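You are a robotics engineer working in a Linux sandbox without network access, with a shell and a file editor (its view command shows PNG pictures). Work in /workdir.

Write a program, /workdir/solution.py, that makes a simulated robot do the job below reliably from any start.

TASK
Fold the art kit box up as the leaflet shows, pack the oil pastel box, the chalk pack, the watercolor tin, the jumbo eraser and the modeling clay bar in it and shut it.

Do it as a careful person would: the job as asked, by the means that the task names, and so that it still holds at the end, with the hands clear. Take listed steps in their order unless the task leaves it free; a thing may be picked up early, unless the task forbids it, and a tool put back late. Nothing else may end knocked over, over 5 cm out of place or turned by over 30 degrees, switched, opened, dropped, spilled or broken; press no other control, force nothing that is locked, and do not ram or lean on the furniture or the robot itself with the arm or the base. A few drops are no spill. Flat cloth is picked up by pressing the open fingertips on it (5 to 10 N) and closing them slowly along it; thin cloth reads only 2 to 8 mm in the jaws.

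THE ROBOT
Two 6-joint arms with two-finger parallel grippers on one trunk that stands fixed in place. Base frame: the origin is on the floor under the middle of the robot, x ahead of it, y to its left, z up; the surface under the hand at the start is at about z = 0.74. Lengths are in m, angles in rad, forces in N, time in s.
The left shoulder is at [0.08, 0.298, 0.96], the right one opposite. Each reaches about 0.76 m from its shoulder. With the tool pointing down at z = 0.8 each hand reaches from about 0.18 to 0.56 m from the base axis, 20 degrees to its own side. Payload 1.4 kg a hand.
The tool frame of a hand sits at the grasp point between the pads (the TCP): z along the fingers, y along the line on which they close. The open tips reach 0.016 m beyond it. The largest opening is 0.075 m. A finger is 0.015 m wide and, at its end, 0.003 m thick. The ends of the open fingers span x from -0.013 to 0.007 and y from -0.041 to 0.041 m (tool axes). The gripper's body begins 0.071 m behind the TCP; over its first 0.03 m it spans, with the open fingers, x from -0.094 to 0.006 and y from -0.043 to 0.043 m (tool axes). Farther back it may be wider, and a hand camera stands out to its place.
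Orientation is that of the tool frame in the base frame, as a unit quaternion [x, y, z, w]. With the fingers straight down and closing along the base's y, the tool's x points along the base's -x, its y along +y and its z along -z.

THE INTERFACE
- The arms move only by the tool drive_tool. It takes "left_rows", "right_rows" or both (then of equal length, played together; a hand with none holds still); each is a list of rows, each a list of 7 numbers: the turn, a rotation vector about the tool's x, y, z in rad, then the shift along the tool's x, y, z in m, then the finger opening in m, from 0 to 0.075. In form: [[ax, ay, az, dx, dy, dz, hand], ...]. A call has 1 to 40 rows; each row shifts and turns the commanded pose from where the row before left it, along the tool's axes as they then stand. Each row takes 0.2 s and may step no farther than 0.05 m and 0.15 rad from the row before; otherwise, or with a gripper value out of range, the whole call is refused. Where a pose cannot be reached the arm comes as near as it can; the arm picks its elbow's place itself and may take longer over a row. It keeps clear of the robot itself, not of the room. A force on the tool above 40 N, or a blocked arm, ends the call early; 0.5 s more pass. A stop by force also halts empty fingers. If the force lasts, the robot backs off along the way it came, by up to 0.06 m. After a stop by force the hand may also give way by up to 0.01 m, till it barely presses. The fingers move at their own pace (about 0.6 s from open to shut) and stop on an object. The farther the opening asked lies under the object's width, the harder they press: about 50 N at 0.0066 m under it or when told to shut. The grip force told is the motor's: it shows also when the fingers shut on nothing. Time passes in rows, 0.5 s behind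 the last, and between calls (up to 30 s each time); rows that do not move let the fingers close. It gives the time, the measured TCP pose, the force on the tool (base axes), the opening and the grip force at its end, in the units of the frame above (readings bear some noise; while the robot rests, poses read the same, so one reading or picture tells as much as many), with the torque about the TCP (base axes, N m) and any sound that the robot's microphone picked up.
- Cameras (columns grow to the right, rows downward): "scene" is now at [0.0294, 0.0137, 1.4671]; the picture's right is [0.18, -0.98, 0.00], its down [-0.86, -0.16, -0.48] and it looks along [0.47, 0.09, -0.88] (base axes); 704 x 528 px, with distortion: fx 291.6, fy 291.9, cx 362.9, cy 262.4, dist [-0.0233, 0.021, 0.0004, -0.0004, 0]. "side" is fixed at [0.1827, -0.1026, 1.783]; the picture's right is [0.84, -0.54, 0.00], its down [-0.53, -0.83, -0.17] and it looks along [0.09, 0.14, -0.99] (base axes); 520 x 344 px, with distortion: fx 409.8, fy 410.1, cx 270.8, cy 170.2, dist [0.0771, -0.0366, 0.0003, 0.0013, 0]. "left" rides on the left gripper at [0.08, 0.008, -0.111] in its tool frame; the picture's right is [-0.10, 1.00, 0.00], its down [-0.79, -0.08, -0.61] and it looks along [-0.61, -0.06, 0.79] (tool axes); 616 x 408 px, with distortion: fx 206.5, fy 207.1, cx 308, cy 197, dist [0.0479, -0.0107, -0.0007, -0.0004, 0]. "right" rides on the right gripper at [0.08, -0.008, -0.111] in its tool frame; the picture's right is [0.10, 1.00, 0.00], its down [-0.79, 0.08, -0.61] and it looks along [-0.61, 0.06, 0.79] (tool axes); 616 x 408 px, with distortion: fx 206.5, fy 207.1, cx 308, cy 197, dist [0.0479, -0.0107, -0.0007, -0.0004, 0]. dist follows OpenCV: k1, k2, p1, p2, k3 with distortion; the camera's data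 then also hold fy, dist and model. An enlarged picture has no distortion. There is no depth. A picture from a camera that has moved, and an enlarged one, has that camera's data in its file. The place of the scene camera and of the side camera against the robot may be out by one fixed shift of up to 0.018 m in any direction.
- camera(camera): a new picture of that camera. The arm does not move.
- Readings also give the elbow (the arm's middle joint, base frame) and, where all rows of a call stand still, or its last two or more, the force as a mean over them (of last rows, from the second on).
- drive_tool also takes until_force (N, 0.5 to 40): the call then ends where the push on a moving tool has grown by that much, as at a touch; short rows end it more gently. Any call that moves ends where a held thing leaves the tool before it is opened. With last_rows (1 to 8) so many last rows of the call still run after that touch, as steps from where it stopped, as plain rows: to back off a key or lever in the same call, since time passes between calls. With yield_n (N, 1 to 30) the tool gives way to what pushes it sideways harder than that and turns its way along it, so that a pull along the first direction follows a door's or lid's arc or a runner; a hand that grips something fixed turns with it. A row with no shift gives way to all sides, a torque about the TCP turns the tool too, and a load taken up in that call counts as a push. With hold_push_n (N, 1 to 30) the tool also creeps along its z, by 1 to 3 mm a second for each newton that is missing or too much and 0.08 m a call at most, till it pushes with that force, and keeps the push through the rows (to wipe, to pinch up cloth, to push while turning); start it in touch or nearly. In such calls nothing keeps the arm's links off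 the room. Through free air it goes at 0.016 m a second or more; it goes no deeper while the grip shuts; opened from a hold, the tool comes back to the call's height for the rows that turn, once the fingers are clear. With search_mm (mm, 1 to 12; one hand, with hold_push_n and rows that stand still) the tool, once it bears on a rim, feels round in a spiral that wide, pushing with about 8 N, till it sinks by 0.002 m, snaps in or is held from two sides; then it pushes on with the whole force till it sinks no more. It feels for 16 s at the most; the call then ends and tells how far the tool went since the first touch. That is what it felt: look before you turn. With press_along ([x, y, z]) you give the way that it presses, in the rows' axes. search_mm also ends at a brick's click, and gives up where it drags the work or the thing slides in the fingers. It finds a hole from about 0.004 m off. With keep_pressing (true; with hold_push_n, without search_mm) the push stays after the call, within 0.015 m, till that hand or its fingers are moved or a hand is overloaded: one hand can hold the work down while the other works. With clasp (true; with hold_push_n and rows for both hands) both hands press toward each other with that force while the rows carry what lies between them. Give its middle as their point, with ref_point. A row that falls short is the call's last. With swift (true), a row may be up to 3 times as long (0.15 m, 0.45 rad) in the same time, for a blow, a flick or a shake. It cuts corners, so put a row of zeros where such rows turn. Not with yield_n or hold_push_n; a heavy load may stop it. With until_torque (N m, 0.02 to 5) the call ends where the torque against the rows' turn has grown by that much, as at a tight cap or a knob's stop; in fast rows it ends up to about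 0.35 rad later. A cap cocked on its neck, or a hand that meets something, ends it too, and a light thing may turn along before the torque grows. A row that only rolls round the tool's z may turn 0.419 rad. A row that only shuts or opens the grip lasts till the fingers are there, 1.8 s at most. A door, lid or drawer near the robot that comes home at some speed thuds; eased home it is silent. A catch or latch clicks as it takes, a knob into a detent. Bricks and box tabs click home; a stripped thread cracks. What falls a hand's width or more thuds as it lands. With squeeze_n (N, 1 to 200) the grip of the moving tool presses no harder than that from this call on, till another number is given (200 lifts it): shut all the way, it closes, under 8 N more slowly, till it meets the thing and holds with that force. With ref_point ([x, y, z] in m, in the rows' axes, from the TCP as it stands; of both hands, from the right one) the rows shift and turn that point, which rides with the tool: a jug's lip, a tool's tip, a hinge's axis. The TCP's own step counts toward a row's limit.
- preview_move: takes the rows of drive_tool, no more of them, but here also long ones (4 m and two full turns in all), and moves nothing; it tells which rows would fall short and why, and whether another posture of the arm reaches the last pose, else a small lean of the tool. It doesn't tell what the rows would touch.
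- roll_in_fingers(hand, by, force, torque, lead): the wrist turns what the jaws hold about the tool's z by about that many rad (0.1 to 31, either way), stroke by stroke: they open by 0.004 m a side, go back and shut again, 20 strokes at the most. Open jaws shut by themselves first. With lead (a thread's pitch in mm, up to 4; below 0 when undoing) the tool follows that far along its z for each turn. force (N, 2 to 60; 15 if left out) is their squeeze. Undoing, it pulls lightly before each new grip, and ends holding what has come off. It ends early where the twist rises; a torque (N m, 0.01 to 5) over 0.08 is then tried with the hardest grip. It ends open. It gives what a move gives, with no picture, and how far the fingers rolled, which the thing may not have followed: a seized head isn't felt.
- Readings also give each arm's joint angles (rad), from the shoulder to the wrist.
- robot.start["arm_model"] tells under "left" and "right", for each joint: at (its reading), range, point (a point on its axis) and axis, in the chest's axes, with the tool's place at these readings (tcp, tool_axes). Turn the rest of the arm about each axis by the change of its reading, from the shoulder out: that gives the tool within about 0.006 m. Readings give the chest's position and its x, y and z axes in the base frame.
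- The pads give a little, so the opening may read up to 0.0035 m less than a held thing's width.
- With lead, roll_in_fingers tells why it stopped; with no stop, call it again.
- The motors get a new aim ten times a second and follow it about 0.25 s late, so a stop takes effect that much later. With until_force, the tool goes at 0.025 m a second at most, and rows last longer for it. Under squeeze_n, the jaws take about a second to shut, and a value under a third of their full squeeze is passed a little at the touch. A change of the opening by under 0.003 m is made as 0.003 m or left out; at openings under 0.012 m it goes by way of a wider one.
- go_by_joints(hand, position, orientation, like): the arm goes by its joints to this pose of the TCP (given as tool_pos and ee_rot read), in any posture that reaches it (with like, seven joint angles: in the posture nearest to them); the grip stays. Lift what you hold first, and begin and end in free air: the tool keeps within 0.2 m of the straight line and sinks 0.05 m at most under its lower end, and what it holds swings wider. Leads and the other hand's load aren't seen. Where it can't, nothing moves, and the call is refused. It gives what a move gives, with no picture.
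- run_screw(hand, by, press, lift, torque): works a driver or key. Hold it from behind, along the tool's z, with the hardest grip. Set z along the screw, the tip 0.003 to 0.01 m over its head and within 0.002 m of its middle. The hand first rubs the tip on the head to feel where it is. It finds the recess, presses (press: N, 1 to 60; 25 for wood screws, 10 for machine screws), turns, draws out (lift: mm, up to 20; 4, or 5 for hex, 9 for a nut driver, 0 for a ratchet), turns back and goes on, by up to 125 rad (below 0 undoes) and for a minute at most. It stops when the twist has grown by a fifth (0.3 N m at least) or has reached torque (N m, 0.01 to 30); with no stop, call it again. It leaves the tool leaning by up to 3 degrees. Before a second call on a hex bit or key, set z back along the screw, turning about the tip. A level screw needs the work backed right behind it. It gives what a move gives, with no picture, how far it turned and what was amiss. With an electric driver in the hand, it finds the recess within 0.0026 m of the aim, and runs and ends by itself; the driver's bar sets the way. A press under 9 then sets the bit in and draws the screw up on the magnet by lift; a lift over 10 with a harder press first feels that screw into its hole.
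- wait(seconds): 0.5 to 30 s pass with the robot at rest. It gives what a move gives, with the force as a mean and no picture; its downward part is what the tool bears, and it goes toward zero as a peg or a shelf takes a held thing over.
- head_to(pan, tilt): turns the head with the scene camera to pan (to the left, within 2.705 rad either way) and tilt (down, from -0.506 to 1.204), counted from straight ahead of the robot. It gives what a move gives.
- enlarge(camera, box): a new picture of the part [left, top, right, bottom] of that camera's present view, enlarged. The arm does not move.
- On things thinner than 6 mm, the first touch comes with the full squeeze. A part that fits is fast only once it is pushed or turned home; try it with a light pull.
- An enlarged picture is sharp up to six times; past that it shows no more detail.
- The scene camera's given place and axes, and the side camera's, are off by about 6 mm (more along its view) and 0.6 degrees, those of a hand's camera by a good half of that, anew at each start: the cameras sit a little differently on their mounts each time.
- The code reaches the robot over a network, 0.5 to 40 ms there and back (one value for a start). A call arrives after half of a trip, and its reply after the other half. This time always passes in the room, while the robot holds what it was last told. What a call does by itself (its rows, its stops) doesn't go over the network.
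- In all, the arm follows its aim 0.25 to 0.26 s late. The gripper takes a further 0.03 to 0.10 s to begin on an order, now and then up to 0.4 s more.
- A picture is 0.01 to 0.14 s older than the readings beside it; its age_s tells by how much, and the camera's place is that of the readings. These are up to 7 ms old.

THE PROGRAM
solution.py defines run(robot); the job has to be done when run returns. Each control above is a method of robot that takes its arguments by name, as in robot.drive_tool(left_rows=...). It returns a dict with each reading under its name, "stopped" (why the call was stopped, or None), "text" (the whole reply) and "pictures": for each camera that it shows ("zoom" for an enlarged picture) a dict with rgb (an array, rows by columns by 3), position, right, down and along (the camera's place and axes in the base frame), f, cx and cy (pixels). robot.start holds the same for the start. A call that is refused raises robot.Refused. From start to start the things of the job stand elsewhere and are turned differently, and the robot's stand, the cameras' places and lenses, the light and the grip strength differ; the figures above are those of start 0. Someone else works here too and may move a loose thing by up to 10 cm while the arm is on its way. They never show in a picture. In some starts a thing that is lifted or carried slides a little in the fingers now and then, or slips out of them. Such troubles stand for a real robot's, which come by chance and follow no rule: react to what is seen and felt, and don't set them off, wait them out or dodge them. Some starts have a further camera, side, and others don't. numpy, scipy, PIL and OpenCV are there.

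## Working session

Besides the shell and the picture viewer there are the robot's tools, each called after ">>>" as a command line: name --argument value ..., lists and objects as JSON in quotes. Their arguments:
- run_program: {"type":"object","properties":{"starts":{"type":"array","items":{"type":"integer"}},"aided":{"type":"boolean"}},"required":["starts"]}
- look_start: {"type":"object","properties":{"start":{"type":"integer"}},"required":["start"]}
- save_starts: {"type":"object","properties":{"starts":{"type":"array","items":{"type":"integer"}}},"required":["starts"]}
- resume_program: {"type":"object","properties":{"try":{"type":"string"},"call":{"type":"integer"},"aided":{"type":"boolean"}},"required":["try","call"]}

Start 0 reads:
time: 0.0
left_tool_pos: [0.2816, 0.2713, 1.0124]
left_ee_rot: [0.001, 1.0, -0.003, -0.01]
left_force: [-0.5, 0.0, 0.0]
left_moment: [0.0, 0.02, 0.0]
left_gripper_width: 0.0751
left_grasp_force: 0.0
left_joint angles: [0.103, 0.003, 0.0, 1.698, 1.459, 1.564, 0.101]
left_elbow: [0.0809, 0.2981, 1.224]
right_tool_pos: [0.2734, 0.0138, 0.9531]
right_ee_rot: [-0.004, 1.0, -0.002, 0.004]
right_force: [0.1, -0.8, 0.3]
right_moment: [-0.02, -0.01, 0.0]
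right_gripper_width: 0.0751
right_grasp_force: 0.1
right_joint angles: [0.888, 0.531, 0.0, 1.258, 1.351, 1.58, 0.881]
right_elbow: [0.1571, -0.181, 1.188]
chest position: [0.0001, 0.0, 0.9598]
chest axes: [[1.0, 0.0, 0.0], [0.0, 1.0, 0.0], [0.0, 0.0, 1.0]]
head pan, tilt: [0.18, 1.07]
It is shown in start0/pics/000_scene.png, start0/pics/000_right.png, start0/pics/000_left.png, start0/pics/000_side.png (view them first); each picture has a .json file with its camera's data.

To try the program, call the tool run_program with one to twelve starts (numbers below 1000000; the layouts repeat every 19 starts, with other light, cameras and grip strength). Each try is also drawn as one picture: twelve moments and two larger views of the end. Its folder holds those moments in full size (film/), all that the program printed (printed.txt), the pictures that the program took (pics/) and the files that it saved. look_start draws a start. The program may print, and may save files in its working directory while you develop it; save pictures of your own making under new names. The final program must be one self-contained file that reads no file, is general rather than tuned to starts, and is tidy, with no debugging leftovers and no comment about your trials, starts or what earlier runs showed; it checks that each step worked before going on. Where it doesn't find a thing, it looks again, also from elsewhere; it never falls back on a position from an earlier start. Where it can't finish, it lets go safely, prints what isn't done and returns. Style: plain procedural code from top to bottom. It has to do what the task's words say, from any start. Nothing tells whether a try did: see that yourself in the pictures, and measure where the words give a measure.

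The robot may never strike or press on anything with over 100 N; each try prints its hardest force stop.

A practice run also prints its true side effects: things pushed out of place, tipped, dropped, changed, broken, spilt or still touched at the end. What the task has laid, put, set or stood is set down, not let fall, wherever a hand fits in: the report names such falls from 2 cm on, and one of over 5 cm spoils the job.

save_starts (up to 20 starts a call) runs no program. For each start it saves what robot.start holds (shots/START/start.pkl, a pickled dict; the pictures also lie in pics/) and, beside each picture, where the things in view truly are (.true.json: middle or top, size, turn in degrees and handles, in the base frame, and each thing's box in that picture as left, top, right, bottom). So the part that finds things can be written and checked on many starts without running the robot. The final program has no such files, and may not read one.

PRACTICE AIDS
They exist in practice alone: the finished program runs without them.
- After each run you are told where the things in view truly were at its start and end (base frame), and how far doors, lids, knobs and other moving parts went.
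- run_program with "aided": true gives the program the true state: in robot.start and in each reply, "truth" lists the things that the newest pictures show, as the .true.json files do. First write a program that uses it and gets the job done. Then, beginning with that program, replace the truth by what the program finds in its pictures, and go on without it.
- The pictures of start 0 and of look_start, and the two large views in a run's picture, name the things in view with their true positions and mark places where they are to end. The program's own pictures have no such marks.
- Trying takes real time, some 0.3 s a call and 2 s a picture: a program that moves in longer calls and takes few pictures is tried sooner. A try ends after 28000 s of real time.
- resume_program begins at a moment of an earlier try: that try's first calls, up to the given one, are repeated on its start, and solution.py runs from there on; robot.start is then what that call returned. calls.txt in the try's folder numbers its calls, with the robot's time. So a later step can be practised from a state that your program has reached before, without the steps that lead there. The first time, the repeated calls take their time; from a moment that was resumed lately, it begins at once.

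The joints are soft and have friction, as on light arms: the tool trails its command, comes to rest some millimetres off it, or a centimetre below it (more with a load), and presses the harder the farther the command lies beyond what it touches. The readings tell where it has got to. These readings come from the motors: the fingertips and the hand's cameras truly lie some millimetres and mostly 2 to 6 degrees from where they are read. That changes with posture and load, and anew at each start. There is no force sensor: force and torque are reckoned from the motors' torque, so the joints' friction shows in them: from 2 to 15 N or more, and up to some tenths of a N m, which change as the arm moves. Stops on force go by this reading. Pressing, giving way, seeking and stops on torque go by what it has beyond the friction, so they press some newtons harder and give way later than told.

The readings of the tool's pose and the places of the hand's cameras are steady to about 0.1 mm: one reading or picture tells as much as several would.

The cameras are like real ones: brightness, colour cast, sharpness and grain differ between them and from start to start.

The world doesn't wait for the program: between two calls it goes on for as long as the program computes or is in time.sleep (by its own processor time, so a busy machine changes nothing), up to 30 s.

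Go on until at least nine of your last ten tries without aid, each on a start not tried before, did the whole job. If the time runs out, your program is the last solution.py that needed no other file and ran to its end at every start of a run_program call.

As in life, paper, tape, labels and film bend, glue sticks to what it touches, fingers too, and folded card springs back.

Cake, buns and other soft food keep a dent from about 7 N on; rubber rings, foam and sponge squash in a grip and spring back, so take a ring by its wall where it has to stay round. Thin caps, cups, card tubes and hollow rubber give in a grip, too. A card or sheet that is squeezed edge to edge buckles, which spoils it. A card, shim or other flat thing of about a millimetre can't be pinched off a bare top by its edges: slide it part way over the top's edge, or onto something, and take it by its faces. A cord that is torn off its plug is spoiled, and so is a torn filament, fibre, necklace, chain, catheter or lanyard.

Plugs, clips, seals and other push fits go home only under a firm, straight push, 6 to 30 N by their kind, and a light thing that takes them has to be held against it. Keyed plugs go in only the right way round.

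```bash
cd /workdir; ls -laR . | head -50; nproc; free -g; python3 -V; pip list 2>/dev/null | head -50
```

```text
.:
total 16
drwxr-xr-x  4 agent agent 4096 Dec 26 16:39 .
drwxr-xr-x 22 root  root  4096 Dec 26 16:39 ..
drwxr-xr-x  2 agent agent 4096 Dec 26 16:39 pics
drwxr-xr-x  3 agent agent 4096 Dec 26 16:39 start0

./pics:
total 8
drwxr-xr-x 2 agent agent 4096 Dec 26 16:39 .
drwxr-xr-x 4 agent agent 4096 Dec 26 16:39 ..

./start0:
total 12
drwxr-xr-x 3 agent agent 4096 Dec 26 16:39 .
drwxr-xr-x 4 agent agent 4096 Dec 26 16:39 ..
drwxr-xr-x 2 agent agent 4096 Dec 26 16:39 pics

./start0/pics:
total 1696
drwxr-xr-x 2 agent agent   4096 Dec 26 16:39 .
drwxr-xr-x 3 agent agent   4096 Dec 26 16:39 ..
-rw-r--r-- 1 agent agent    278 Jan  1  1970 000_left.json
-rw-r--r-- 1 agent agent 393347 Jan  1  1970 000_left.png
-rw-r--r-- 1 agent agent    278 Jan  1  1970 000_right.json
-rw-r--r-- 1 agent agent 425242 Jan  1  1970 000_right.png
-rw-r--r-- 1 agent agent    275 Jan  1  1970 000_scene.json
-rw-r--r-- 1 agent agent 568881 Jan  1  1970 000_scene.png
-rw-r--r-- 1 agent agent    276 Jan  1  1970 000_side.json
-rw-r--r-- 1 agent agent 317545 Jan  1  1970 000_side.png
2
               total        used        free      shared  buff/cache   available
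Mem:               3           0           3           0           0           3
Swap:              0           0           0
Python 3.13.15
```

View /workdir/start0/pics/000_scene.png

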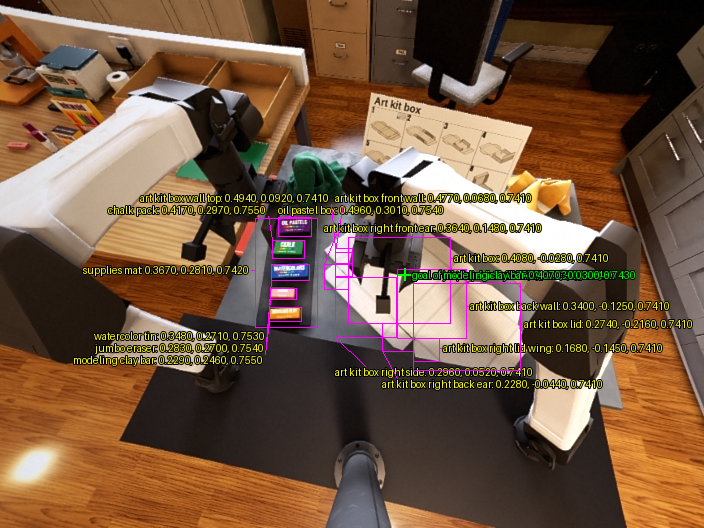

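View /workdir/start0/pics/000_right.png

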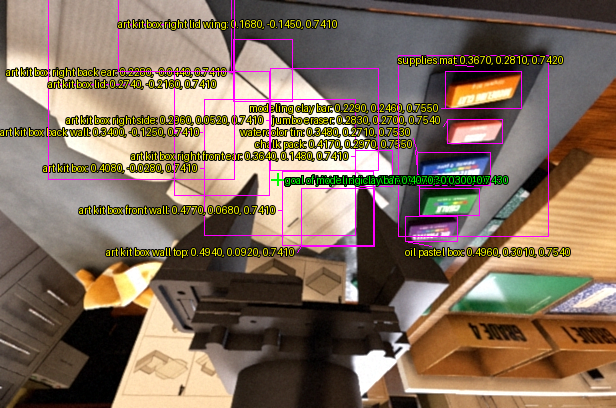

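View /workdir/start0/pics/000_left.png

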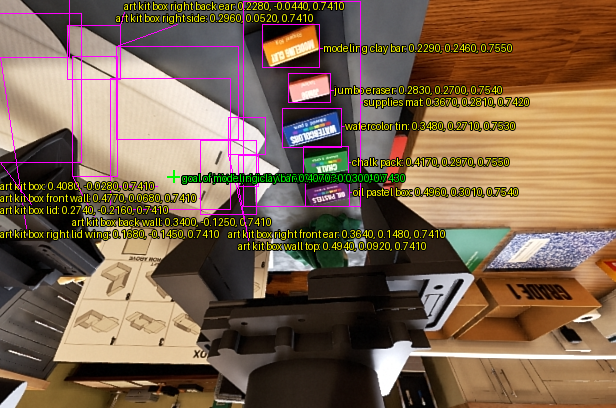

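View /workdir/start0/pics/000_side.png

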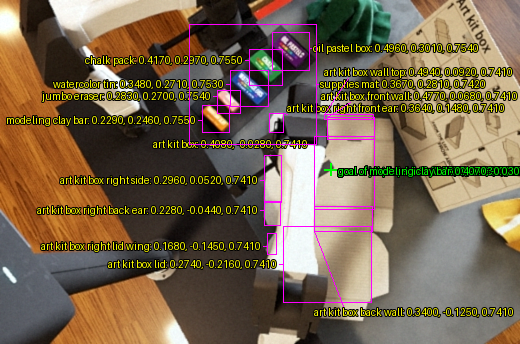

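>>> save_starts --starts '[0,1,2,3,4,5,6,7,8,9,10,11,12,13,14,15,16,17,18]'

```text
shots/0: start.pkl, pics/000_scene.true.json, pics/000_right.true.json, pics/000_left.true.json, pics/000_side.true.json
shots/1: start.pkl, pics/000_scene.true.json, pics/000_right.true.json, pics/000_left.true.json, pics/000_side.true.json
shots/2: start.pkl, pics/000_scene.true.json, pics/000_right.true.json, pics/000_left.true.json, pics/000_side.true.json
shots/3: start.pkl, pics/000_scene.true.json, pics/000_right.true.json, pics/000_left.true.json, pics/000_side.true.json
shots/4: start.pkl, pics/000_scene.true.json, pics/000_right.true.json, pics/000_left.true.json, pics/000_side.true.json
shots/5: start.pkl, pics/000_scene.true.json, pics/000_right.true.json, pics/000_left.true.json, pics/000_side.true.json
shots/6: start.pkl, pics/000_scene.true.json, pics/000_right.true.json, pics/000_left.true.json, pics/000_side.true.json
shots/7: start.pkl, pics/000_scene.true.json, pics/000_right.true.json, pics/000_left.true.json, pics/000_side.true.json
shots/8: start.pkl, pics/000_scene.true.json, pics/000_right.true.json, pics/000_left.true.json, pics/000_side.true.json
shots/9: start.pkl, pics/000_scene.true.json, pics/000_right.true.json, pics/000_left.true.json, pics/000_side.true.json
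shots/10: start.pkl, pics/000_scene.true.json, pics/000_right.true.json, pics/000_left.true.json, pics/000_side.true.json
shots/11: start.pkl, pics/000_scene.true.json, pics/000_right.true.json, pics/000_left.true.json, pics/000_side.true.json
shots/12: start.pkl, pics/000_scene.true.json, pics/000_right.true.json, pics/000_left.true.json, pics/000_side.true.json
shots/13: start.pkl, pics/000_scene.true.json, pics/000_right.true.json, pics/000_left.true.json, pics/000_side.true.json
shots/14: start.pkl, pics/000_scene.true.json, pics/000_right.true.json, pics/000_left.true.json, pics/000_side.true.json
shots/15: start.pkl, pics/000_scene.true.json, pics/000_right.true.json, pics/000_left.true.json, pics/000_side.true.json
shots/16: start.pkl, pics/000_scene.true.json, pics/000_right.true.json, pics/000_left.true.json, pics/000_side.true.json
shots/17: start.pkl, pics/000_scene.true.json, pics/000_right.true.json, pics/000_left.true.json, pics/000_side.true.json
shots/18: start.pkl, pics/000_scene.true.json, pics/000_right.true.json, pics/000_left.true.json, pics/000_side.true.json
```

```bash
cd /workdir; cat start0/pics/*.json; python3 -c "
import numpy, scipy, cv2, PIL; print(numpy.__version__, scipy.__version__, cv2.__version__, PIL.__version__)"; python3 -c "import matplotlib; print(matplotlib.__version__)"; python3 -c "import mujoco"; ls /workdir/shots/0 /workdir/shots/0/pics
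```

```text
{"position": [0.2027, 0.2797, 1.1243], "right": [0.099, 0.9951, -0.007], "down": [0.7988, -0.0753, 0.5968], "along": [0.5933, -0.0647, -0.8024], "f": 206.5, "cx": 308.0, "cy": 197.0, "fy": 207.1, "dist": [0.0479, -0.0107, -0.0007, -0.0004, 0], "model": "radial", "age_s": 0.053}{"position": [0.1918, 0.006, 1.0632], "right": [-0.1039, 0.9946, -0.0038], "down": [0.7826, 0.0841, 0.6168], "along": [0.6138, 0.0612, -0.7871], "f": 206.5, "cx": 308.0, "cy": 197.0, "fy": 207.1, "dist": [0.0479, -0.0107, -0.0007, -0.0004, 0], "model": "radial", "age_s": 0.038}{"position": [0.0294, 0.0137, 1.4671], "right": [0.1793, -0.9838, 0.0], "down": [-0.8627, -0.1573, -0.4806], "along": [0.4728, 0.0862, -0.877], "f": 291.6, "cx": 362.9, "cy": 262.4, "fy": 291.9, "dist": [-0.0233, 0.021, 0.0004, -0.0004, 0], "model": "radial", "age_s": 0.027}{"position": [0.1827, -0.1026, 1.783], "right": [0.8437, -0.5368, 0.0], "down": [-0.5294, -0.8321, -0.1656], "along": [0.0889, 0.1397, -0.9862], "f": 409.8, "cx": 270.8, "cy": 170.2, "fy": 410.1, "dist": [0.0771, -0.0366, 0.0003, 0.0013, 0], "model": "radial", "age_s": 0.113}2.3.5 1.16.1 4.12.0 12.3.0
/workdir/shots/0:
pics
start.pkl

/workdir/shots/0/pics:
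000_left.json
000_left.png
000_left.true.json
000_right.json
000_right.png
000_right.true.json
000_scene.json
000_scene.png
000_scene.true.json
000_side.json
000_side.png
000_side.true.jsonTraceback (most recent call last):
  File "<string>", line 1, in <module>
    import matplotlib; print(matplotlib.__version__)
    ^^^^^^^^^^^^^^^^^
ModuleNotFoundError: No module named 'matplotlib'
```

```bash
cd /workdir; cat shots/0/pics/000_side.true.json | python3 -m json.tool --compact | head -c 8000; echo; python3 -c "
import pickle
s=pickle.load(open('shots/0/start.pkl','rb'))
for k,v in s.items():
    if k!='pictures': print(k, ':', v)
for k,v in s['pictures'].items(): print(k, {a:(b if a!='rgb' else b.shape) for a,b in v.items()})
"
```

```text
{"time_s":0.0,"things":[{"name":"art kit box","centre":[0.408,-0.028,0.741],"size":[0.223,0.183,0.003],"yaw":144.0,"tilt":0,"foot_top_z":[0.74,0.743],"box":[314,136,374,209]},{"name":"oil pastel box","centre":[0.496,0.301,0.754],"size":[0.09,0.05,0.018],"yaw":-76.0,"tilt":0,"foot_top_z":[0.745,0.763],"box":[272,32,309,70]},{"name":"art kit box inside","top":[0.407,-0.03,0.743],"size":[0.196,0.146],"yaw":144.0},{"name":"chalk pack","centre":[0.417,0.297,0.755],"size":[0.085,0.044,0.021],"yaw":-80.0,"tilt":0,"foot_top_z":[0.745,0.766],"box":[249,49,282,85]},{"name":"watercolor tin","centre":[0.348,0.271,0.753],"size":[0.1,0.04,0.017],"yaw":-76.0,"tilt":0,"foot_top_z":[0.745,0.762],"box":[230,70,268,106]},{"name":"jumbo eraser","centre":[0.283,0.27,0.754],"size":[0.062,0.026,0.018],"yaw":-80.0,"tilt":0,"foot_top_z":[0.745,0.763],"box":[217,90,240,113]},{"name":"modeling clay bar","centre":[0.229,0.246,0.755],"size":[0.075,0.028,0.02],"yaw":-76.0,"tilt":0,"foot_top_z":[0.745,0.765],"box":[202,105,229,132]},{"name":"art kit box right side","centre":[0.296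,0.052,0.741],"moves":"turns","axis":[0.58,0.81,0.0],"pivot":[0.318,0.037,0.741],"now":0.0,"shut_open":[90.0,0.0],"box":[264,155,281,202]},{"name":"art kit box right back ear","centre":[0.228,-0.044,0.741],"handles":[[0.218,-0.065,0.741]],"moves":"turns","axis":[-0.81,0.58,0.0],"pivot":[0.244,-0.019,0.741],"now":0.0,"shut_open":[90.0,0.0],"box":[264,201,280,225]},{"name":"art kit box back wall","centre":[0.34,-0.125,0.741],"moves":"turns","axis":[-0.81,0.58,0.0],"pivot":[0.355,-0.103,0.741],"now":-0.0,"shut_open":[90.0,0.0],"box":[314,206,372,231]},{"name":"art kit box right front ear","centre":[0.364,0.148,0.741],"handles":[[0.381,0.164,0.741]],"moves":"turns","axis":[0.81,-0.58,0.0],"pivot":[0.347,0.124,0.741],"now":-0.0,"shut_open":[90.0,0.0],"box":[269,113,283,132]},{"name":"supplies mat","centre":[0.367,0.281,0.742],"size":[0.14,0.34,0.005],"yaw":-78.0,"tilt":0,"foot_top_z":[0.74,0.745],"box":[189,24,316,144]},{"name":"art kit box right lid wing","centre":[0.168,-0.145,0.741],"handles":[[0.147,-0.146,0.741]],"moves":"turns","axis":[0.58,0.81,0.0],"pivot":[0.187,-0.154,0.741],"now":0.0,"shut_open":[90.0,0.0],"box":[267,233,276,254]},{"name":"art kit box front wall","centre":[0.477,0.068,0.741],"moves":"turns","axis":[0.81,-0.58,0.0],"pivot":[0.461,0.046,0.741],"now":-0.0,"shut_open":[90.0,0.0],"box":[327,117,374,139]},{"name":"art kit box lid","centre":[0.274,-0.216,0.741],"moves":"turns","axis":[-0.81,0.58,0.0],"pivot":[0.324,-0.146,0.741],"now":0.0,"shut_open":[90.0,0.0],"box":[283,226,371,302]},{"name":"art kit box wall top","centre":[0.494,0.092,0.741],"moves":"turns","axis":[0.81,-0.58,0.0],"pivot":[0.492,0.089,0.741],"now":-0.0,"shut_open":[90.0,0.0],"box":[324,114,373,119]}]}

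stopped : None
text : time: 0.0
left_tool_pos: [0.2816, 0.2713, 1.0124]
left_ee_rot: [0.001, 1.0, -0.003, -0.01]
left_force: [-0.5, 0.0, 0.0]
left_moment: [0.0, 0.02, 0.0]
left_gripper_width: 0.0751
left_grasp_force: 0.0
left_joint angles: [0.103, 0.003, 0.0, 1.698, 1.459, 1.564, 0.101]
left_elbow: [0.0809, 0.2981, 1.224]
right_tool_pos: [0.2734, 0.0138, 0.9531]
right_ee_rot: [-0.004, 1.0, -0.002, 0.004]
right_force: [0.1, -0.8, 0.3]
right_moment: [-0.02, -0.01, 0.0]
right_gripper_width: 0.0751
right_grasp_force: 0.1
right_joint angles: [0.888, 0.531, 0.0, 1.258, 1.351, 1.58, 0.881]
right_elbow: [0.1571, -0.181, 1.188]
chest position: [0.0001, 0.0, 0.9598]
chest axes: [[1.0, 0.0, 0.0], [0.0, 1.0, 0.0], [0.0, 0.0, 1.0]]
head pan, tilt: [0.18, 1.07]
time : 0.0
left_tool_pos : [0.2816, 0.2713, 1.0124]
left_ee_rot : [0.001, 1.0, -0.003, -0.01]
left_force : [-0.5, 0.0, 0.0]
left_moment : [0.0, 0.02, 0.0]
left_gripper_width : 0.0751
left_grasp_force : 0.0
left_joint angles : [0.103, 0.003, 0.0, 1.698, 1.459, 1.564, 0.101]
left_elbow : [0.0809, 0.2981, 1.224]
right_tool_pos : [0.2734, 0.0138, 0.9531]
right_ee_rot : [-0.004, 1.0, -0.002, 0.004]
right_force : [0.1, -0.8, 0.3]
right_moment : [-0.02, -0.01, 0.0]
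right_gripper_width : 0.0751
right_grasp_force : 0.1
right_joint angles : [0.888, 0.531, 0.0, 1.258, 1.351, 1.58, 0.881]
right_elbow : [0.1571, -0.181, 1.188]
chest position : [0.0001, 0.0, 0.9598]
chest axes : [[1.0, 0.0, 0.0], [0.0, 1.0, 0.0], [0.0, 0.0, 1.0]]
head pan, tilt : [0.18, 1.07]
arm_model : {'left': {'at': [0.10297, 0.00314, 0.0, 1.69768, 1.45875, 1.56364, 0.10123], 'range': [[-2.58309, 3.01942], [-1.53589, 2.05949], [0.0, 0.0], [0.03491, 3.05433], [-1.53589, 1.53589], [0.03491, 3.10669], [-2.05949, 2.05949]], 'point': [[0.06, 0.3, -0.0409], [0.0799, 0.2979, 0.0], [0.0799, 0.2979, 0.0], [0.0807, 0.2978, 0.264], [0.3301, 0.272, 0.2917], [0.3681, 0.2681, 0.217], [0.3281, 0.272, 0.1824]], 'axis': [[0.0, 0.0, -1.0], [0.1029, 0.9947, 0.0], [0.0, 0.0, 0.0], [0.1029, 0.9947, 0.0], [0.1029, 0.9947, 0.0], [0.9945, -0.1028, -0.018], [0.0186, 0.0053, 0.9998]], 'slides': [False, False, False, False, False, False, False], 'tcp': [0.2817, 0.2714, 0.0523], 'tool_axes': [[-0.9998, 0.0017, 0.0186], [0.0016, 1.0, -0.0053], [-0.0186, -0.0053, -0.9998]]}, 'right': {'at': [0.8875, 0.53023, 0.0, 1.25768, 1.35176, 1.579, 0.88104], 'range': [[-2.58309, 3.01942], [-1.53589, 2.05949], [0.0, 0.0], [0.03491, 3.05433], [-1.53589, 1.53589], [0.03491, 3.10669], [-2.05949, 2.05949]], 'point': [[0.06, -0.3, -0.0409], [0.0726, -0.2845, 0.0], [0.0726, -0.2845, 0.0], [0.1569, -0.1809, 0.2278], [0.3161, 0.0146, 0.2336], [0.3411, 0.0454, 0.1597], [0.3165, 0.0146, 0.1243]], 'axis': [[0.0, 0.0, 1.0], [-0.7755, 0.6313, 0.0], [0.0, 0.0, 0.0], [-0.7755, 0.6313, 0.0], [-0.7755, 0.6313, 0.0], [-0.6313, -0.7755, -0.0021], [0.0076, -0.0035, -1.0]], 'slides': [False, False, False, False, False, False, False], 'tcp': [0.2735, 0.0139, -0.007], 'tool_axes': [[-1.0, -0.0065, -0.0076], [-0.0065, 1.0, -0.0036],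 [0.0076, -0.0035, -1.0]]}}
scene {'position': array([0.0294, 0.0137, 1.4671]), 'right': array([ 0.1793, -0.9838,  0.    ]), 'down': array([-0.8627, -0.1573, -0.4806]), 'along': array([ 0.4728,  0.0862, -0.877 ]), 'f': 291.6, 'cx': 362.9, 'cy': 262.4, 'fy': 291.9, 'dist': array([-0.0233,  0.021 ,  0.0004, -0.0004,  0.    ]), 'model': 'radial', 'age_s': 0.027, 'rgb': (528, 704, 3)}
right {'position': array([0.1918, 0.006 , 1.0632]), 'right': array([-0.1039,  0.9946, -0.0038]), 'down': array([0.7826, 0.0841, 0.6168]), 'along': array([ 0.6138,  0.0612, -0.7871]), 'f': 206.5, 'cx': 308.0, 'cy': 197.0, 'fy': 207.1, 'dist': array([ 0.0479, -0.0107, -0.0007, -0.0004,  0.    ]), 'model': 'radial', 'age_s': 0.038, 'rgb': (408, 616, 3)}
left {'position': array([0.2027, 0.2797, 1.1243]), 'right': array([ 0.099 ,  0.9951, -0.007 ]), 'down': array([ 0.7988, -0.0753,  0.5968]), 'along': array([ 0.5933, -0.0647, -0.8024]), 'f': 206.5, 'cx': 308.0, 'cy': 197.0, 'fy': 207.1, 'dist': array([ 0.0479, -0.0107, -0.0007, -0.0004,  0.    ]), 'model': 'radial', 'age_s': 0.053, 'rgb': (408, 616, 3)}
side {'position': array([ 0.1827, -0.1026,  1.783 ]), 'right': array([ 0.8437, -0.5368,  0.    ]), 'down': array([-0.5294, -0.8321, -0.1656]), 'along': array([ 0.0889,  0.1397, -0.9862]), 'f': 409.8, 'cx': 270.8, 'cy': 170.2, 'fy': 410.1, 'dist': array([ 0.0771, -0.0366,  0.0003,  0.0013,  0.    ]), 'model': 'radial', 'age_s': 0.113, 'rgb': (344, 520, 3)}
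```

View /workdir/shots/0/pics/000_scene.png

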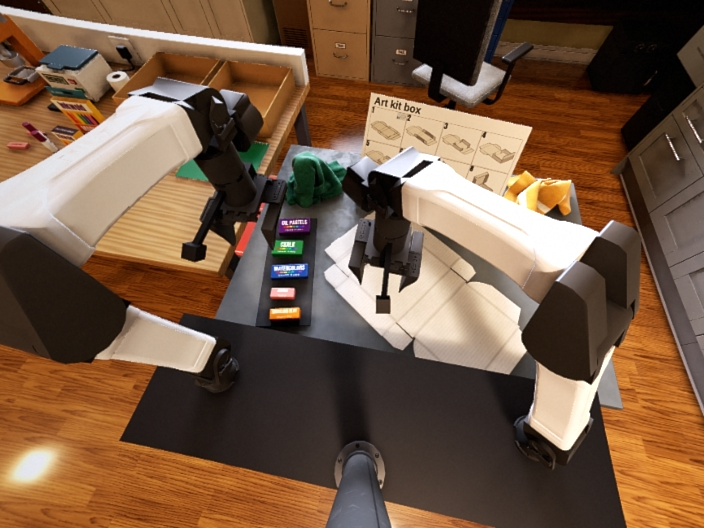

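```bash
cd /workdir; python3 -c "import mujoco; print(mujoco.__version__)"; python3 -m pip list 2>/dev/null; python3 - <<'E'
import pickle, json, glob, numpy as np
from PIL import Image
ims=[]
for i in range(19):
    s=pickle.load(open(f'shots/{i}/start.pkl','rb'))
    T={}
    for f in glob.glob(f'shots/{i}/pics/*.true.json'):
        for t in json.load(open(f))['things']: T[t['name']]=t
    print(i, list(s['pictures']), s['head pan, tilt'], s['left_tool_pos'], s['right_tool_pos'], s['chest position'], s['pictures']['scene']['position'], s['pictures']['scene']['rgb'].shape, s['pictures']['scene']['f'], s['pictures']['left']['rgb'].shape, s['pictures']['left']['f'])
    for n in ['art kit box','art kit box inside','supplies mat','oil pastel box','chalk pack','watercolor tin','jumbo eraser','modeling clay bar']:
        t=T.get(n)
        if t: print('    ',n,t.get('centre',t.get('top')),t['size'],t['yaw'])
    print('    others', [n for n in T if not n.startswith('art kit') and n not in ['supplies mat','oil pastel box','chalk pack','watercolor tin','jumbo eraser','modeling clay bar']])
    ims.append(Image.fromarray(s['pictures']['scene']['rgb']).resize((640,480)))
for k in range(0,19,6):
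    W=Image.new('RGB',(1920,960))
    for j,im in enumerate(ims[k:k+6]): W.paste(im,((j%3)*640,(j//3)*480))
    W.save(f'/tmp/ov{k}.png')
E
```

```text
3.10.0
0 ['scene', 'right', 'left', 'side'] [0.18, 1.07] [0.2816, 0.2713, 1.0124] [0.2734, 0.0138, 0.9531] [0.0001, 0.0, 0.9598] [0.0294 0.0137 1.4671] (528, 704, 3) 291.6 (408, 616, 3) 206.5
     art kit box [0.408, -0.028, 0.741] [0.223, 0.183, 0.003] 144.0
     art kit box inside [0.407, -0.03, 0.743] [0.196, 0.146] 144.0
     supplies mat [0.367, 0.281, 0.742] [0.14, 0.34, 0.005] -78.0
     oil pastel box [0.496, 0.301, 0.754] [0.09, 0.05, 0.018] -76.0
     chalk pack [0.417, 0.297, 0.755] [0.085, 0.044, 0.021] -80.0
     watercolor tin [0.348, 0.271, 0.753] [0.1, 0.04, 0.017] -76.0
     jumbo eraser [0.283, 0.27, 0.754] [0.062, 0.026, 0.018] -80.0
     modeling clay bar [0.229, 0.246, 0.755] [0.075, 0.028, 0.02] -76.0
    others []
1 ['scene', 'right', 'left', 'side'] [-0.326, 1.201] [0.2609, 0.4622, 1.0118] [0.3056, -0.1357, 1.0165] [-0.0, -0.0001, 0.96] [ 0.0151 -0.0206  1.458 ] (528, 704, 3) 324.8 (408, 616, 3) 206.5
     art kit box [0.348, -0.221, 0.741] [0.223, 0.183, 0.003] -163.0
     art kit box inside [0.349, -0.223, 0.743] [0.196, 0.146] -163.0
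     oil pastel box [0.513, 0.103, 0.754] [0.09, 0.05, 0.018] -99.0
     chalk pack [0.439, 0.131, 0.755] [0.085, 0.044, 0.021] -103.0
     watercolor tin [0.365, 0.133, 0.753] [0.1, 0.04, 0.017] -99.0
     jumbo eraser [0.305, 0.157, 0.754] [0.062, 0.026, 0.018] -103.0
     modeling clay bar [0.246, 0.157, 0.755] [0.075, 0.028, 0.02] -99.0
    others []
2 ['scene', 'right', 'left', 'side'] [-0.122, 1.098] [0.2902, 0.1641, 1.0203] [0.3158, -0.1048, 0.953] [0.0, -0.0001, 0.9601] [ 0.0276 -0.0091  1.465 ] (528, 704, 3) 342.8 (408, 616, 3) 206.5
     art kit box [0.451, -0.14, 0.741] [0.223, 0.183, 0.003] 152.0
     art kit box inside [0.45, -0.142, 0.743] [0.196, 0.146] 152.0
     supplies mat [0.413, 0.163, 0.742] [0.14, 0.34, 0.005] -89.0
     oil pastel box [0.543, 0.159, 0.754] [0.09, 0.05, 0.018] -87.0
     chalk pack [0.465, 0.17, 0.755] [0.085, 0.044, 0.021] -91.0
     watercolor tin [0.392, 0.156, 0.753] [0.1, 0.04, 0.017] -87.0
     jumbo eraser [0.328, 0.167, 0.754] [0.062, 0.026, 0.018] -91.0
     modeling clay bar [0.27, 0.154, 0.755] [0.075, 0.028, 0.02] -87.0
    others []
3 ['scene', 'right', 'left', 'side'] [0.215, 1.016] [0.3034, 0.3049, 0.9541] [0.2713, -0.0416, 0.9535] [-0.0, 0.0001, 0.96] [0.0334 0.0173 1.4714] (528, 704, 3) 302.1 (408, 616, 3) 206.5
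     art kit box [0.478, -0.107, 0.741] [0.223, 0.183, 0.003] 166.0
     art kit box inside [0.478, -0.109, 0.743] [0.196, 0.146] 166.0
     supplies mat [0.475, 0.313, 0.742] [0.14, 0.34, 0.005] 124.0
     oil pastel box [0.364, 0.246, 0.754] [0.09, 0.05, 0.018] 126.0
     chalk pack [0.435, 0.279, 0.755] [0.085, 0.044, 0.021] 122.0
     watercolor tin [0.489, 0.33, 0.753] [0.1, 0.04, 0.017] 126.0
     jumbo eraser [0.549, 0.356, 0.754] [0.062, 0.026, 0.018] 122.0
     modeling clay bar [0.59, 0.398, 0.755] [0.075, 0.028, 0.02] 126.0
    others []
4 ['scene', 'right', 'left', 'side'] [-0.061, 1.176] [0.2582, 0.4722, 0.971] [0.3577, -0.1657, 0.9527] [-0.0001, -0.0, 0.9599] [ 0.0207 -0.0041  1.4594] (528, 704, 3) 374.1 (408, 616, 3) 206.5
     art kit box [0.318, -0.24, 0.741] [0.223, 0.183, 0.003] -176.0
     art kit box inside [0.318, -0.241, 0.743] [0.196, 0.146] -176.0
     oil pastel box [0.188, 0.151, 0.754] [0.09, 0.05, 0.018] 99.0
     chalk pack [0.267, 0.148, 0.755] [0.085, 0.044, 0.021] 95.0
     watercolor tin [0.338, 0.168, 0.753] [0.1, 0.04, 0.017] 99.0
     jumbo eraser [0.403, 0.164, 0.754] [0.062, 0.026, 0.018] 95.0
     modeling clay bar [0.459, 0.183, 0.755] [0.075, 0.028, 0.02] 99.0
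    others []
5 ['scene', 'right', 'left', 'side'] [0.07, 1.079] [0.2763, 0.1866, 1.018] [0.2621, -0.0717, 0.9805] [0.0001, 0.0001, 0.9599] [0.0296 0.0053 1.4665] (528, 704, 3) 278.0 (408, 616, 3) 206.5
     art kit box [0.388, -0.118, 0.741] [0.223, 0.183, 0.003] -166.0
     art kit box inside [0.388, -0.12, 0.743] [0.196, 0.146] -166.0
     supplies mat [0.413, 0.181, 0.742] [0.14, 0.34, 0.005] -80.0
     oil pastel box [0.542, 0.198, 0.754] [0.09, 0.05, 0.018] -78.0
     chalk pack [0.463, 0.196, 0.755] [0.085, 0.044, 0.021] -82.0
     watercolor tin [0.393, 0.171, 0.753] [0.1, 0.04, 0.017] -78.0
     jumbo eraser [0.328, 0.172, 0.754] [0.062, 0.026, 0.018] -82.0
     modeling clay bar [0.273, 0.15, 0.755] [0.075, 0.028, 0.02] -78.0
    others []
6 ['scene', 'right', 'left', 'side'] [0.012, 1.133] [0.2367, 0.4908, 0.9794] [0.2707, -0.0456, 0.9527] [-0.0001, 0.0001, 0.96] [2.5000e-02 9.0000e-04 1.4625e+00] (528, 704, 3) 371.1 (408, 616, 3) 206.5
     art kit box [0.362, -0.227, 0.741] [0.223, 0.183, 0.003] 178.0
     art kit box inside [0.362, -0.228, 0.743] [0.196, 0.146] 178.0
     supplies mat [0.355, 0.162, 0.742] [0.14, 0.34, 0.005] -98.0
     oil pastel box [0.483, 0.138, 0.754] [0.09, 0.05, 0.018] -96.0
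     chalk pack [0.408, 0.16, 0.755] [0.085, 0.044, 0.021] -100.0
     watercolor tin [0.334, 0.159, 0.753] [0.1, 0.04, 0.017] -96.0
     jumbo eraser [0.272, 0.18, 0.754] [0.062, 0.026, 0.018] -100.0
     modeling clay bar [0.213, 0.176, 0.755] [0.075, 0.028, 0.02] -96.0
    others []
7 ['scene', 'right', 'left', 'side'] [0.108, 1.108] [0.2676, 0.2921, 1.0213] [0.272, 0.0013, 0.9528] [-0.0001, -0.0001, 0.9599] [0.0267 0.0078 1.4642] (528, 704, 3) 306.8 (408, 616, 3) 206.5
     art kit box [0.371, -0.05, 0.741] [0.223, 0.183, 0.003] -178.0
     art kit box inside [0.371, -0.052, 0.743] [0.196, 0.146] -178.0
     supplies mat [0.382, 0.256, 0.742] [0.14, 0.34, 0.005] -90.0
     oil pastel box [0.512, 0.25, 0.754] [0.09, 0.05, 0.018] -88.0
     chalk pack [0.434, 0.262, 0.755] [0.085, 0.044, 0.021] -92.0
     watercolor tin [0.361, 0.25, 0.753] [0.1, 0.04, 0.017] -88.0
     jumbo eraser [0.297, 0.263, 0.754] [0.062, 0.026, 0.018] -92.0
     modeling clay bar [0.239, 0.251, 0.755] [0.075, 0.028, 0.02] -88.0
    others []
8 ['scene', 'right', 'left', 'side'] [-0.056, 1.105] [0.3275, 0.2993, 0.9936] [0.2659, -0.0677, 0.9863] [0.0, 0.0001, 0.96] [ 0.0274 -0.004   1.4645] (528, 704, 3) 271.8 (408, 616, 3) 206.5
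     art kit box [0.413, -0.118, 0.741] [0.223, 0.183, 0.003] 170.0
     art kit box inside [0.412, -0.119, 0.743] [0.196, 0.146] 170.0
     supplies mat [0.439, 0.245, 0.742] [0.14, 0.34, 0.005] -80.0
     oil pastel box [0.568, 0.261, 0.754] [0.09, 0.05, 0.018] -78.0
     chalk pack [0.489, 0.26, 0.755] [0.085, 0.044, 0.021] -82.0
     watercolor tin [0.419, 0.236, 0.753] [0.1, 0.04, 0.017] -78.0
     jumbo eraser [0.354, 0.237, 0.754] [0.062, 0.026, 0.018] -82.0
     modeling clay bar [0.299, 0.215, 0.755] [0.075, 0.028, 0.02] -78.0
    others []
9 ['scene', 'right', 'left', 'side'] [-0.026, 1.14] [0.3092, 0.2442, 1.0016] [0.2692, -0.0509, 0.9523] [0.0001, 0.0, 0.96] [ 0.0242 -0.0018  1.462 ] (528, 704, 3) 357.2 (408, 616, 3) 206.5
     art kit box [0.394, -0.123, 0.741] [0.223, 0.183, 0.003] 172.0
     art kit box inside [0.394, -0.125, 0.743] [0.196, 0.146] 172.0
     supplies mat [0.366, 0.223, 0.742] [0.14, 0.34, 0.005] -78.0
     oil pastel box [0.494, 0.243, 0.754] [0.09, 0.05, 0.018] -76.0
     chalk pack [0.416, 0.239, 0.755] [0.085, 0.044, 0.021] -80.0
     watercolor tin [0.347, 0.213, 0.753] [0.1, 0.04, 0.017] -76.0
     jumbo eraser [0.281, 0.212, 0.754] [0.062, 0.026, 0.018] -80.0
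     modeling clay bar [0.227, 0.188, 0.755] [0.075, 0.028, 0.02] -76.0
    others []
10 ['scene', 'right', 'left', 'side'] [-0.257, 1.14] [0.3105, 0.1222, 0.9527] [0.3308, -0.2152, 0.9523] [0.0, 0.0001, 0.9599] [ 0.0221 -0.0178  1.462 ] (528, 704, 3) 283.0 (408, 616, 3) 206.5
     art kit box [0.347, -0.227, 0.741] [0.223, 0.183, 0.003] 155.0
     art kit box inside [0.346, -0.229, 0.743] [0.196, 0.146] 155.0
     supplies mat [0.373, 0.091, 0.742] [0.14, 0.34, 0.005] 91.0
     oil pastel box [0.243, 0.096, 0.754] [0.09, 0.05, 0.018] 93.0
     chalk pack [0.321, 0.084, 0.755] [0.085, 0.044, 0.021] 89.0
     watercolor tin [0.394, 0.097, 0.753] [0.1, 0.04, 0.017] 93.0
     jumbo eraser [0.458, 0.086, 0.754] [0.062, 0.026, 0.018] 89.0
     modeling clay bar [0.516, 0.098, 0.755] [0.075, 0.028, 0.02] 93.0
    others []
11 ['scene', 'right', 'left', 'side'] [0.016, 1.105] [0.3483, 0.1834, 0.9528] [0.3218, -0.0899, 0.9534] [0.0001, 0.0002, 0.9601] [2.7500e-02 1.2000e-03 1.4645e+00] (528, 704, 3) 270.0 (408, 616, 3) 206.5
     art kit box [0.391, -0.215, 0.741] [0.223, 0.183, 0.003] 170.0
     art kit box inside [0.391, -0.216, 0.743] [0.196, 0.146] 170.0
     supplies mat [0.371, 0.143, 0.742] [0.14, 0.34, 0.005] 86.0
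     oil pastel box [0.242, 0.159, 0.754] [0.09, 0.05, 0.018] 88.0
     chalk pack [0.319, 0.141, 0.755] [0.085, 0.044, 0.021] 84.0
     watercolor tin [0.392, 0.148, 0.753] [0.1, 0.04, 0.017] 88.0
     jumbo eraser [0.455, 0.131, 0.754] [0.062, 0.026, 0.018] 84.0
     modeling clay bar [0.514, 0.139, 0.755] [0.075, 0.028, 0.02] 88.0
    others []
12 ['scene', 'right', 'left', 'side'] [-0.117, 1.066] [0.3567, 0.1729, 0.9538] [0.3055, -0.1338, 0.9795] [0.0003, -0.0, 0.9599] [ 0.0304 -0.0089  1.4674] (528, 704, 3) 338.1 (408, 616, 3) 206.5
     art kit box [0.463, -0.25, 0.741] [0.223, 0.183, 0.003] 179.0
     art kit box inside [0.463, -0.252, 0.743] [0.196, 0.146] 179.0
     supplies mat [0.449, 0.153, 0.742] [0.14, 0.34, 0.005] -90.0
     oil pastel box [0.58, 0.148, 0.754] [0.09, 0.05, 0.018] -88.0
     chalk pack [0.501, 0.16, 0.755] [0.085, 0.044, 0.021] -92.0
     watercolor tin [0.429, 0.147, 0.753] [0.1, 0.04, 0.017] -88.0
     jumbo eraser [0.364, 0.159, 0.754] [0.062, 0.026, 0.018] -92.0
     modeling clay bar [0.307, 0.146, 0.755] [0.075, 0.028, 0.02] -88.0
    others []
13 ['scene', 'right', 'left', 'side'] [-0.215, 1.072] [0.2397, 0.4904, 1.0034] [0.2615, -0.0818, 1.0049] [0.0, -0.0001, 0.9601] [ 0.0287 -0.0163  1.467 ] (528, 704, 3) 296.4 (408, 616, 3) 206.5
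     art kit box [0.474, -0.145, 0.741] [0.223, 0.183, 0.003] 158.0
     art kit box inside [0.474, -0.147, 0.743] [0.196, 0.146] 158.0
     oil pastel box [0.597, 0.165, 0.754] [0.09, 0.05, 0.018] -96.0
     chalk pack [0.521, 0.188, 0.755] [0.085, 0.044, 0.021] -100.0
     watercolor tin [0.447, 0.186, 0.753] [0.1, 0.04, 0.017] -96.0
     jumbo eraser [0.386, 0.207, 0.754] [0.062, 0.026, 0.018] -100.0
     modeling clay bar [0.327, 0.203, 0.755] [0.075, 0.028, 0.02] -96.0
    others []
14 ['scene', 'right', 'left', 'side'] [0.079, 1.026] [0.3232, 0.2286, 1.0169] [0.2707, -0.0414, 0.9522] [-0.0, -0.0001, 0.9599] [0.0342 0.0063 1.4706] (528, 704, 3) 344.4 (408, 616, 3) 206.5
     art kit box [0.419, -0.046, 0.741] [0.223, 0.183, 0.003] 173.0
     art kit box inside [0.418, -0.048, 0.743] [0.196, 0.146] 173.0
     supplies mat [0.494, 0.25, 0.742] [0.14, 0.34, 0.005] -86.0
     oil pastel box [0.624, 0.254, 0.754] [0.09, 0.05, 0.018] -84.0
     chalk pack [0.546, 0.26, 0.755] [0.085, 0.044, 0.021] -88.0
     watercolor tin [0.474, 0.242, 0.753] [0.1, 0.04, 0.017] -84.0
     jumbo eraser [0.409, 0.25, 0.754] [0.062, 0.026, 0.018] -88.0
     modeling clay bar [0.352, 0.233, 0.755] [0.075, 0.028, 0.02] -84.0
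    others []
15 ['scene', 'right', 'left', 'side'] [-0.194, 1.107] [0.3355, 0.5126, 0.9545] [0.2994, -0.1479, 0.9982] [0.0, 0.0002, 0.96] [ 0.026  -0.0141  1.4645] (528, 704, 3) 300.0 (408, 616, 3) 206.5
     art kit box [0.485, -0.25, 0.741] [0.223, 0.183, 0.003] 165.0
     art kit box inside [0.485, -0.252, 0.743] [0.196, 0.146] 165.0
     supplies mat [0.487, 0.123, 0.742] [0.14, 0.34, 0.005] -89.0
     oil pastel box [0.617, 0.118, 0.754] [0.09, 0.05, 0.018] -87.0
     chalk pack [0.539, 0.129, 0.755] [0.085, 0.044, 0.021] -91.0
     watercolor tin [0.466, 0.117, 0.753] [0.1, 0.04, 0.017] -87.0
     jumbo eraser [0.402, 0.128, 0.754] [0.062, 0.026, 0.018] -91.0
     modeling clay bar [0.344, 0.115, 0.755] [0.075, 0.028, 0.02] -87.0
    others []
16 ['scene', 'right', 'left', 'side'] [0.372, 1.11] [0.2623, 0.2885, 1.0149] [0.2698, 0.0442, 0.9526] [-0.0, 0.0001, 0.9601] [0.0221 0.0266 1.4642] (528, 704, 3) 304.7 (408, 616, 3) 206.5
     art kit box [0.346, -0.015, 0.741] [0.223, 0.183, 0.003] 150.0
     art kit box inside [0.345, -0.016, 0.743] [0.196, 0.146] 150.0
     supplies mat [0.383, 0.296, 0.742] [0.14, 0.34, 0.005] -101.0
     oil pastel box [0.509, 0.265, 0.754] [0.09, 0.05, 0.018] -99.0
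     chalk pack [0.435, 0.292, 0.755] [0.085, 0.044, 0.021] -103.0
     watercolor tin [0.361, 0.294, 0.753] [0.1, 0.04, 0.017] -99.0
     jumbo eraser [0.301, 0.318, 0.754] [0.062, 0.026, 0.018] -103.0
     modeling clay bar [0.242, 0.318, 0.755] [0.075, 0.028, 0.02] -99.0
    others []
17 ['scene', 'right', 'left', 'side'] [-0.183, 0.976] [0.2585, 0.4659, 1.0052] [0.3754, -0.1926, 0.9522] [-0.0001, -0.0001, 0.9602] [ 0.0372 -0.0155  1.4748] (528, 704, 3) 358.4 (408, 616, 3) 206.5
     art kit box [0.382, -0.216, 0.741] [0.223, 0.183, 0.003] 176.0
     art kit box inside [0.382, -0.218, 0.743] [0.196, 0.146] 176.0
     oil pastel box [0.557, 0.155, 0.754] [0.09, 0.05, 0.018] -81.0
     chalk pack [0.478, 0.158, 0.755] [0.085, 0.044, 0.021] -85.0
     watercolor tin [0.407, 0.137, 0.753] [0.1, 0.04, 0.017] -81.0
     jumbo eraser [0.342, 0.142, 0.754] [0.062, 0.026, 0.018] -85.0
     modeling clay bar [0.286, 0.123, 0.755] [0.075, 0.028, 0.02] -81.0
    others []
18 ['scene', 'right', 'left', 'side'] [0.143, 1.002] [0.3191, 0.2334, 0.9731] [0.2667, -0.0617, 1.0093] [-0.0, -0.0, 0.9602] [0.0357 0.0117 1.4726] (528, 704, 3) 285.2 (408, 616, 3) 206.5
     art kit box [0.488, -0.094, 0.741] [0.223, 0.183, 0.003] 153.0
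     art kit box inside [0.488, -0.095, 0.743] [0.196, 0.146] 153.0
     supplies mat [0.537, 0.241, 0.742] [0.14, 0.34, 0.005] -82.0
     oil pastel box [0.667, 0.253, 0.754] [0.09, 0.05, 0.018] -80.0
     chalk pack [0.588, 0.254, 0.755] [0.085, 0.044, 0.021] -84.0
     watercolor tin [0.517, 0.233, 0.753] [0.1, 0.04, 0.017] -80.0
     jumbo eraser [0.452, 0.236, 0.754] [0.062, 0.026, 0.018] -84.0
     modeling clay bar [0.396, 0.216, 0.755] [0.075, 0.028, 0.02] -80.0
    others []
```

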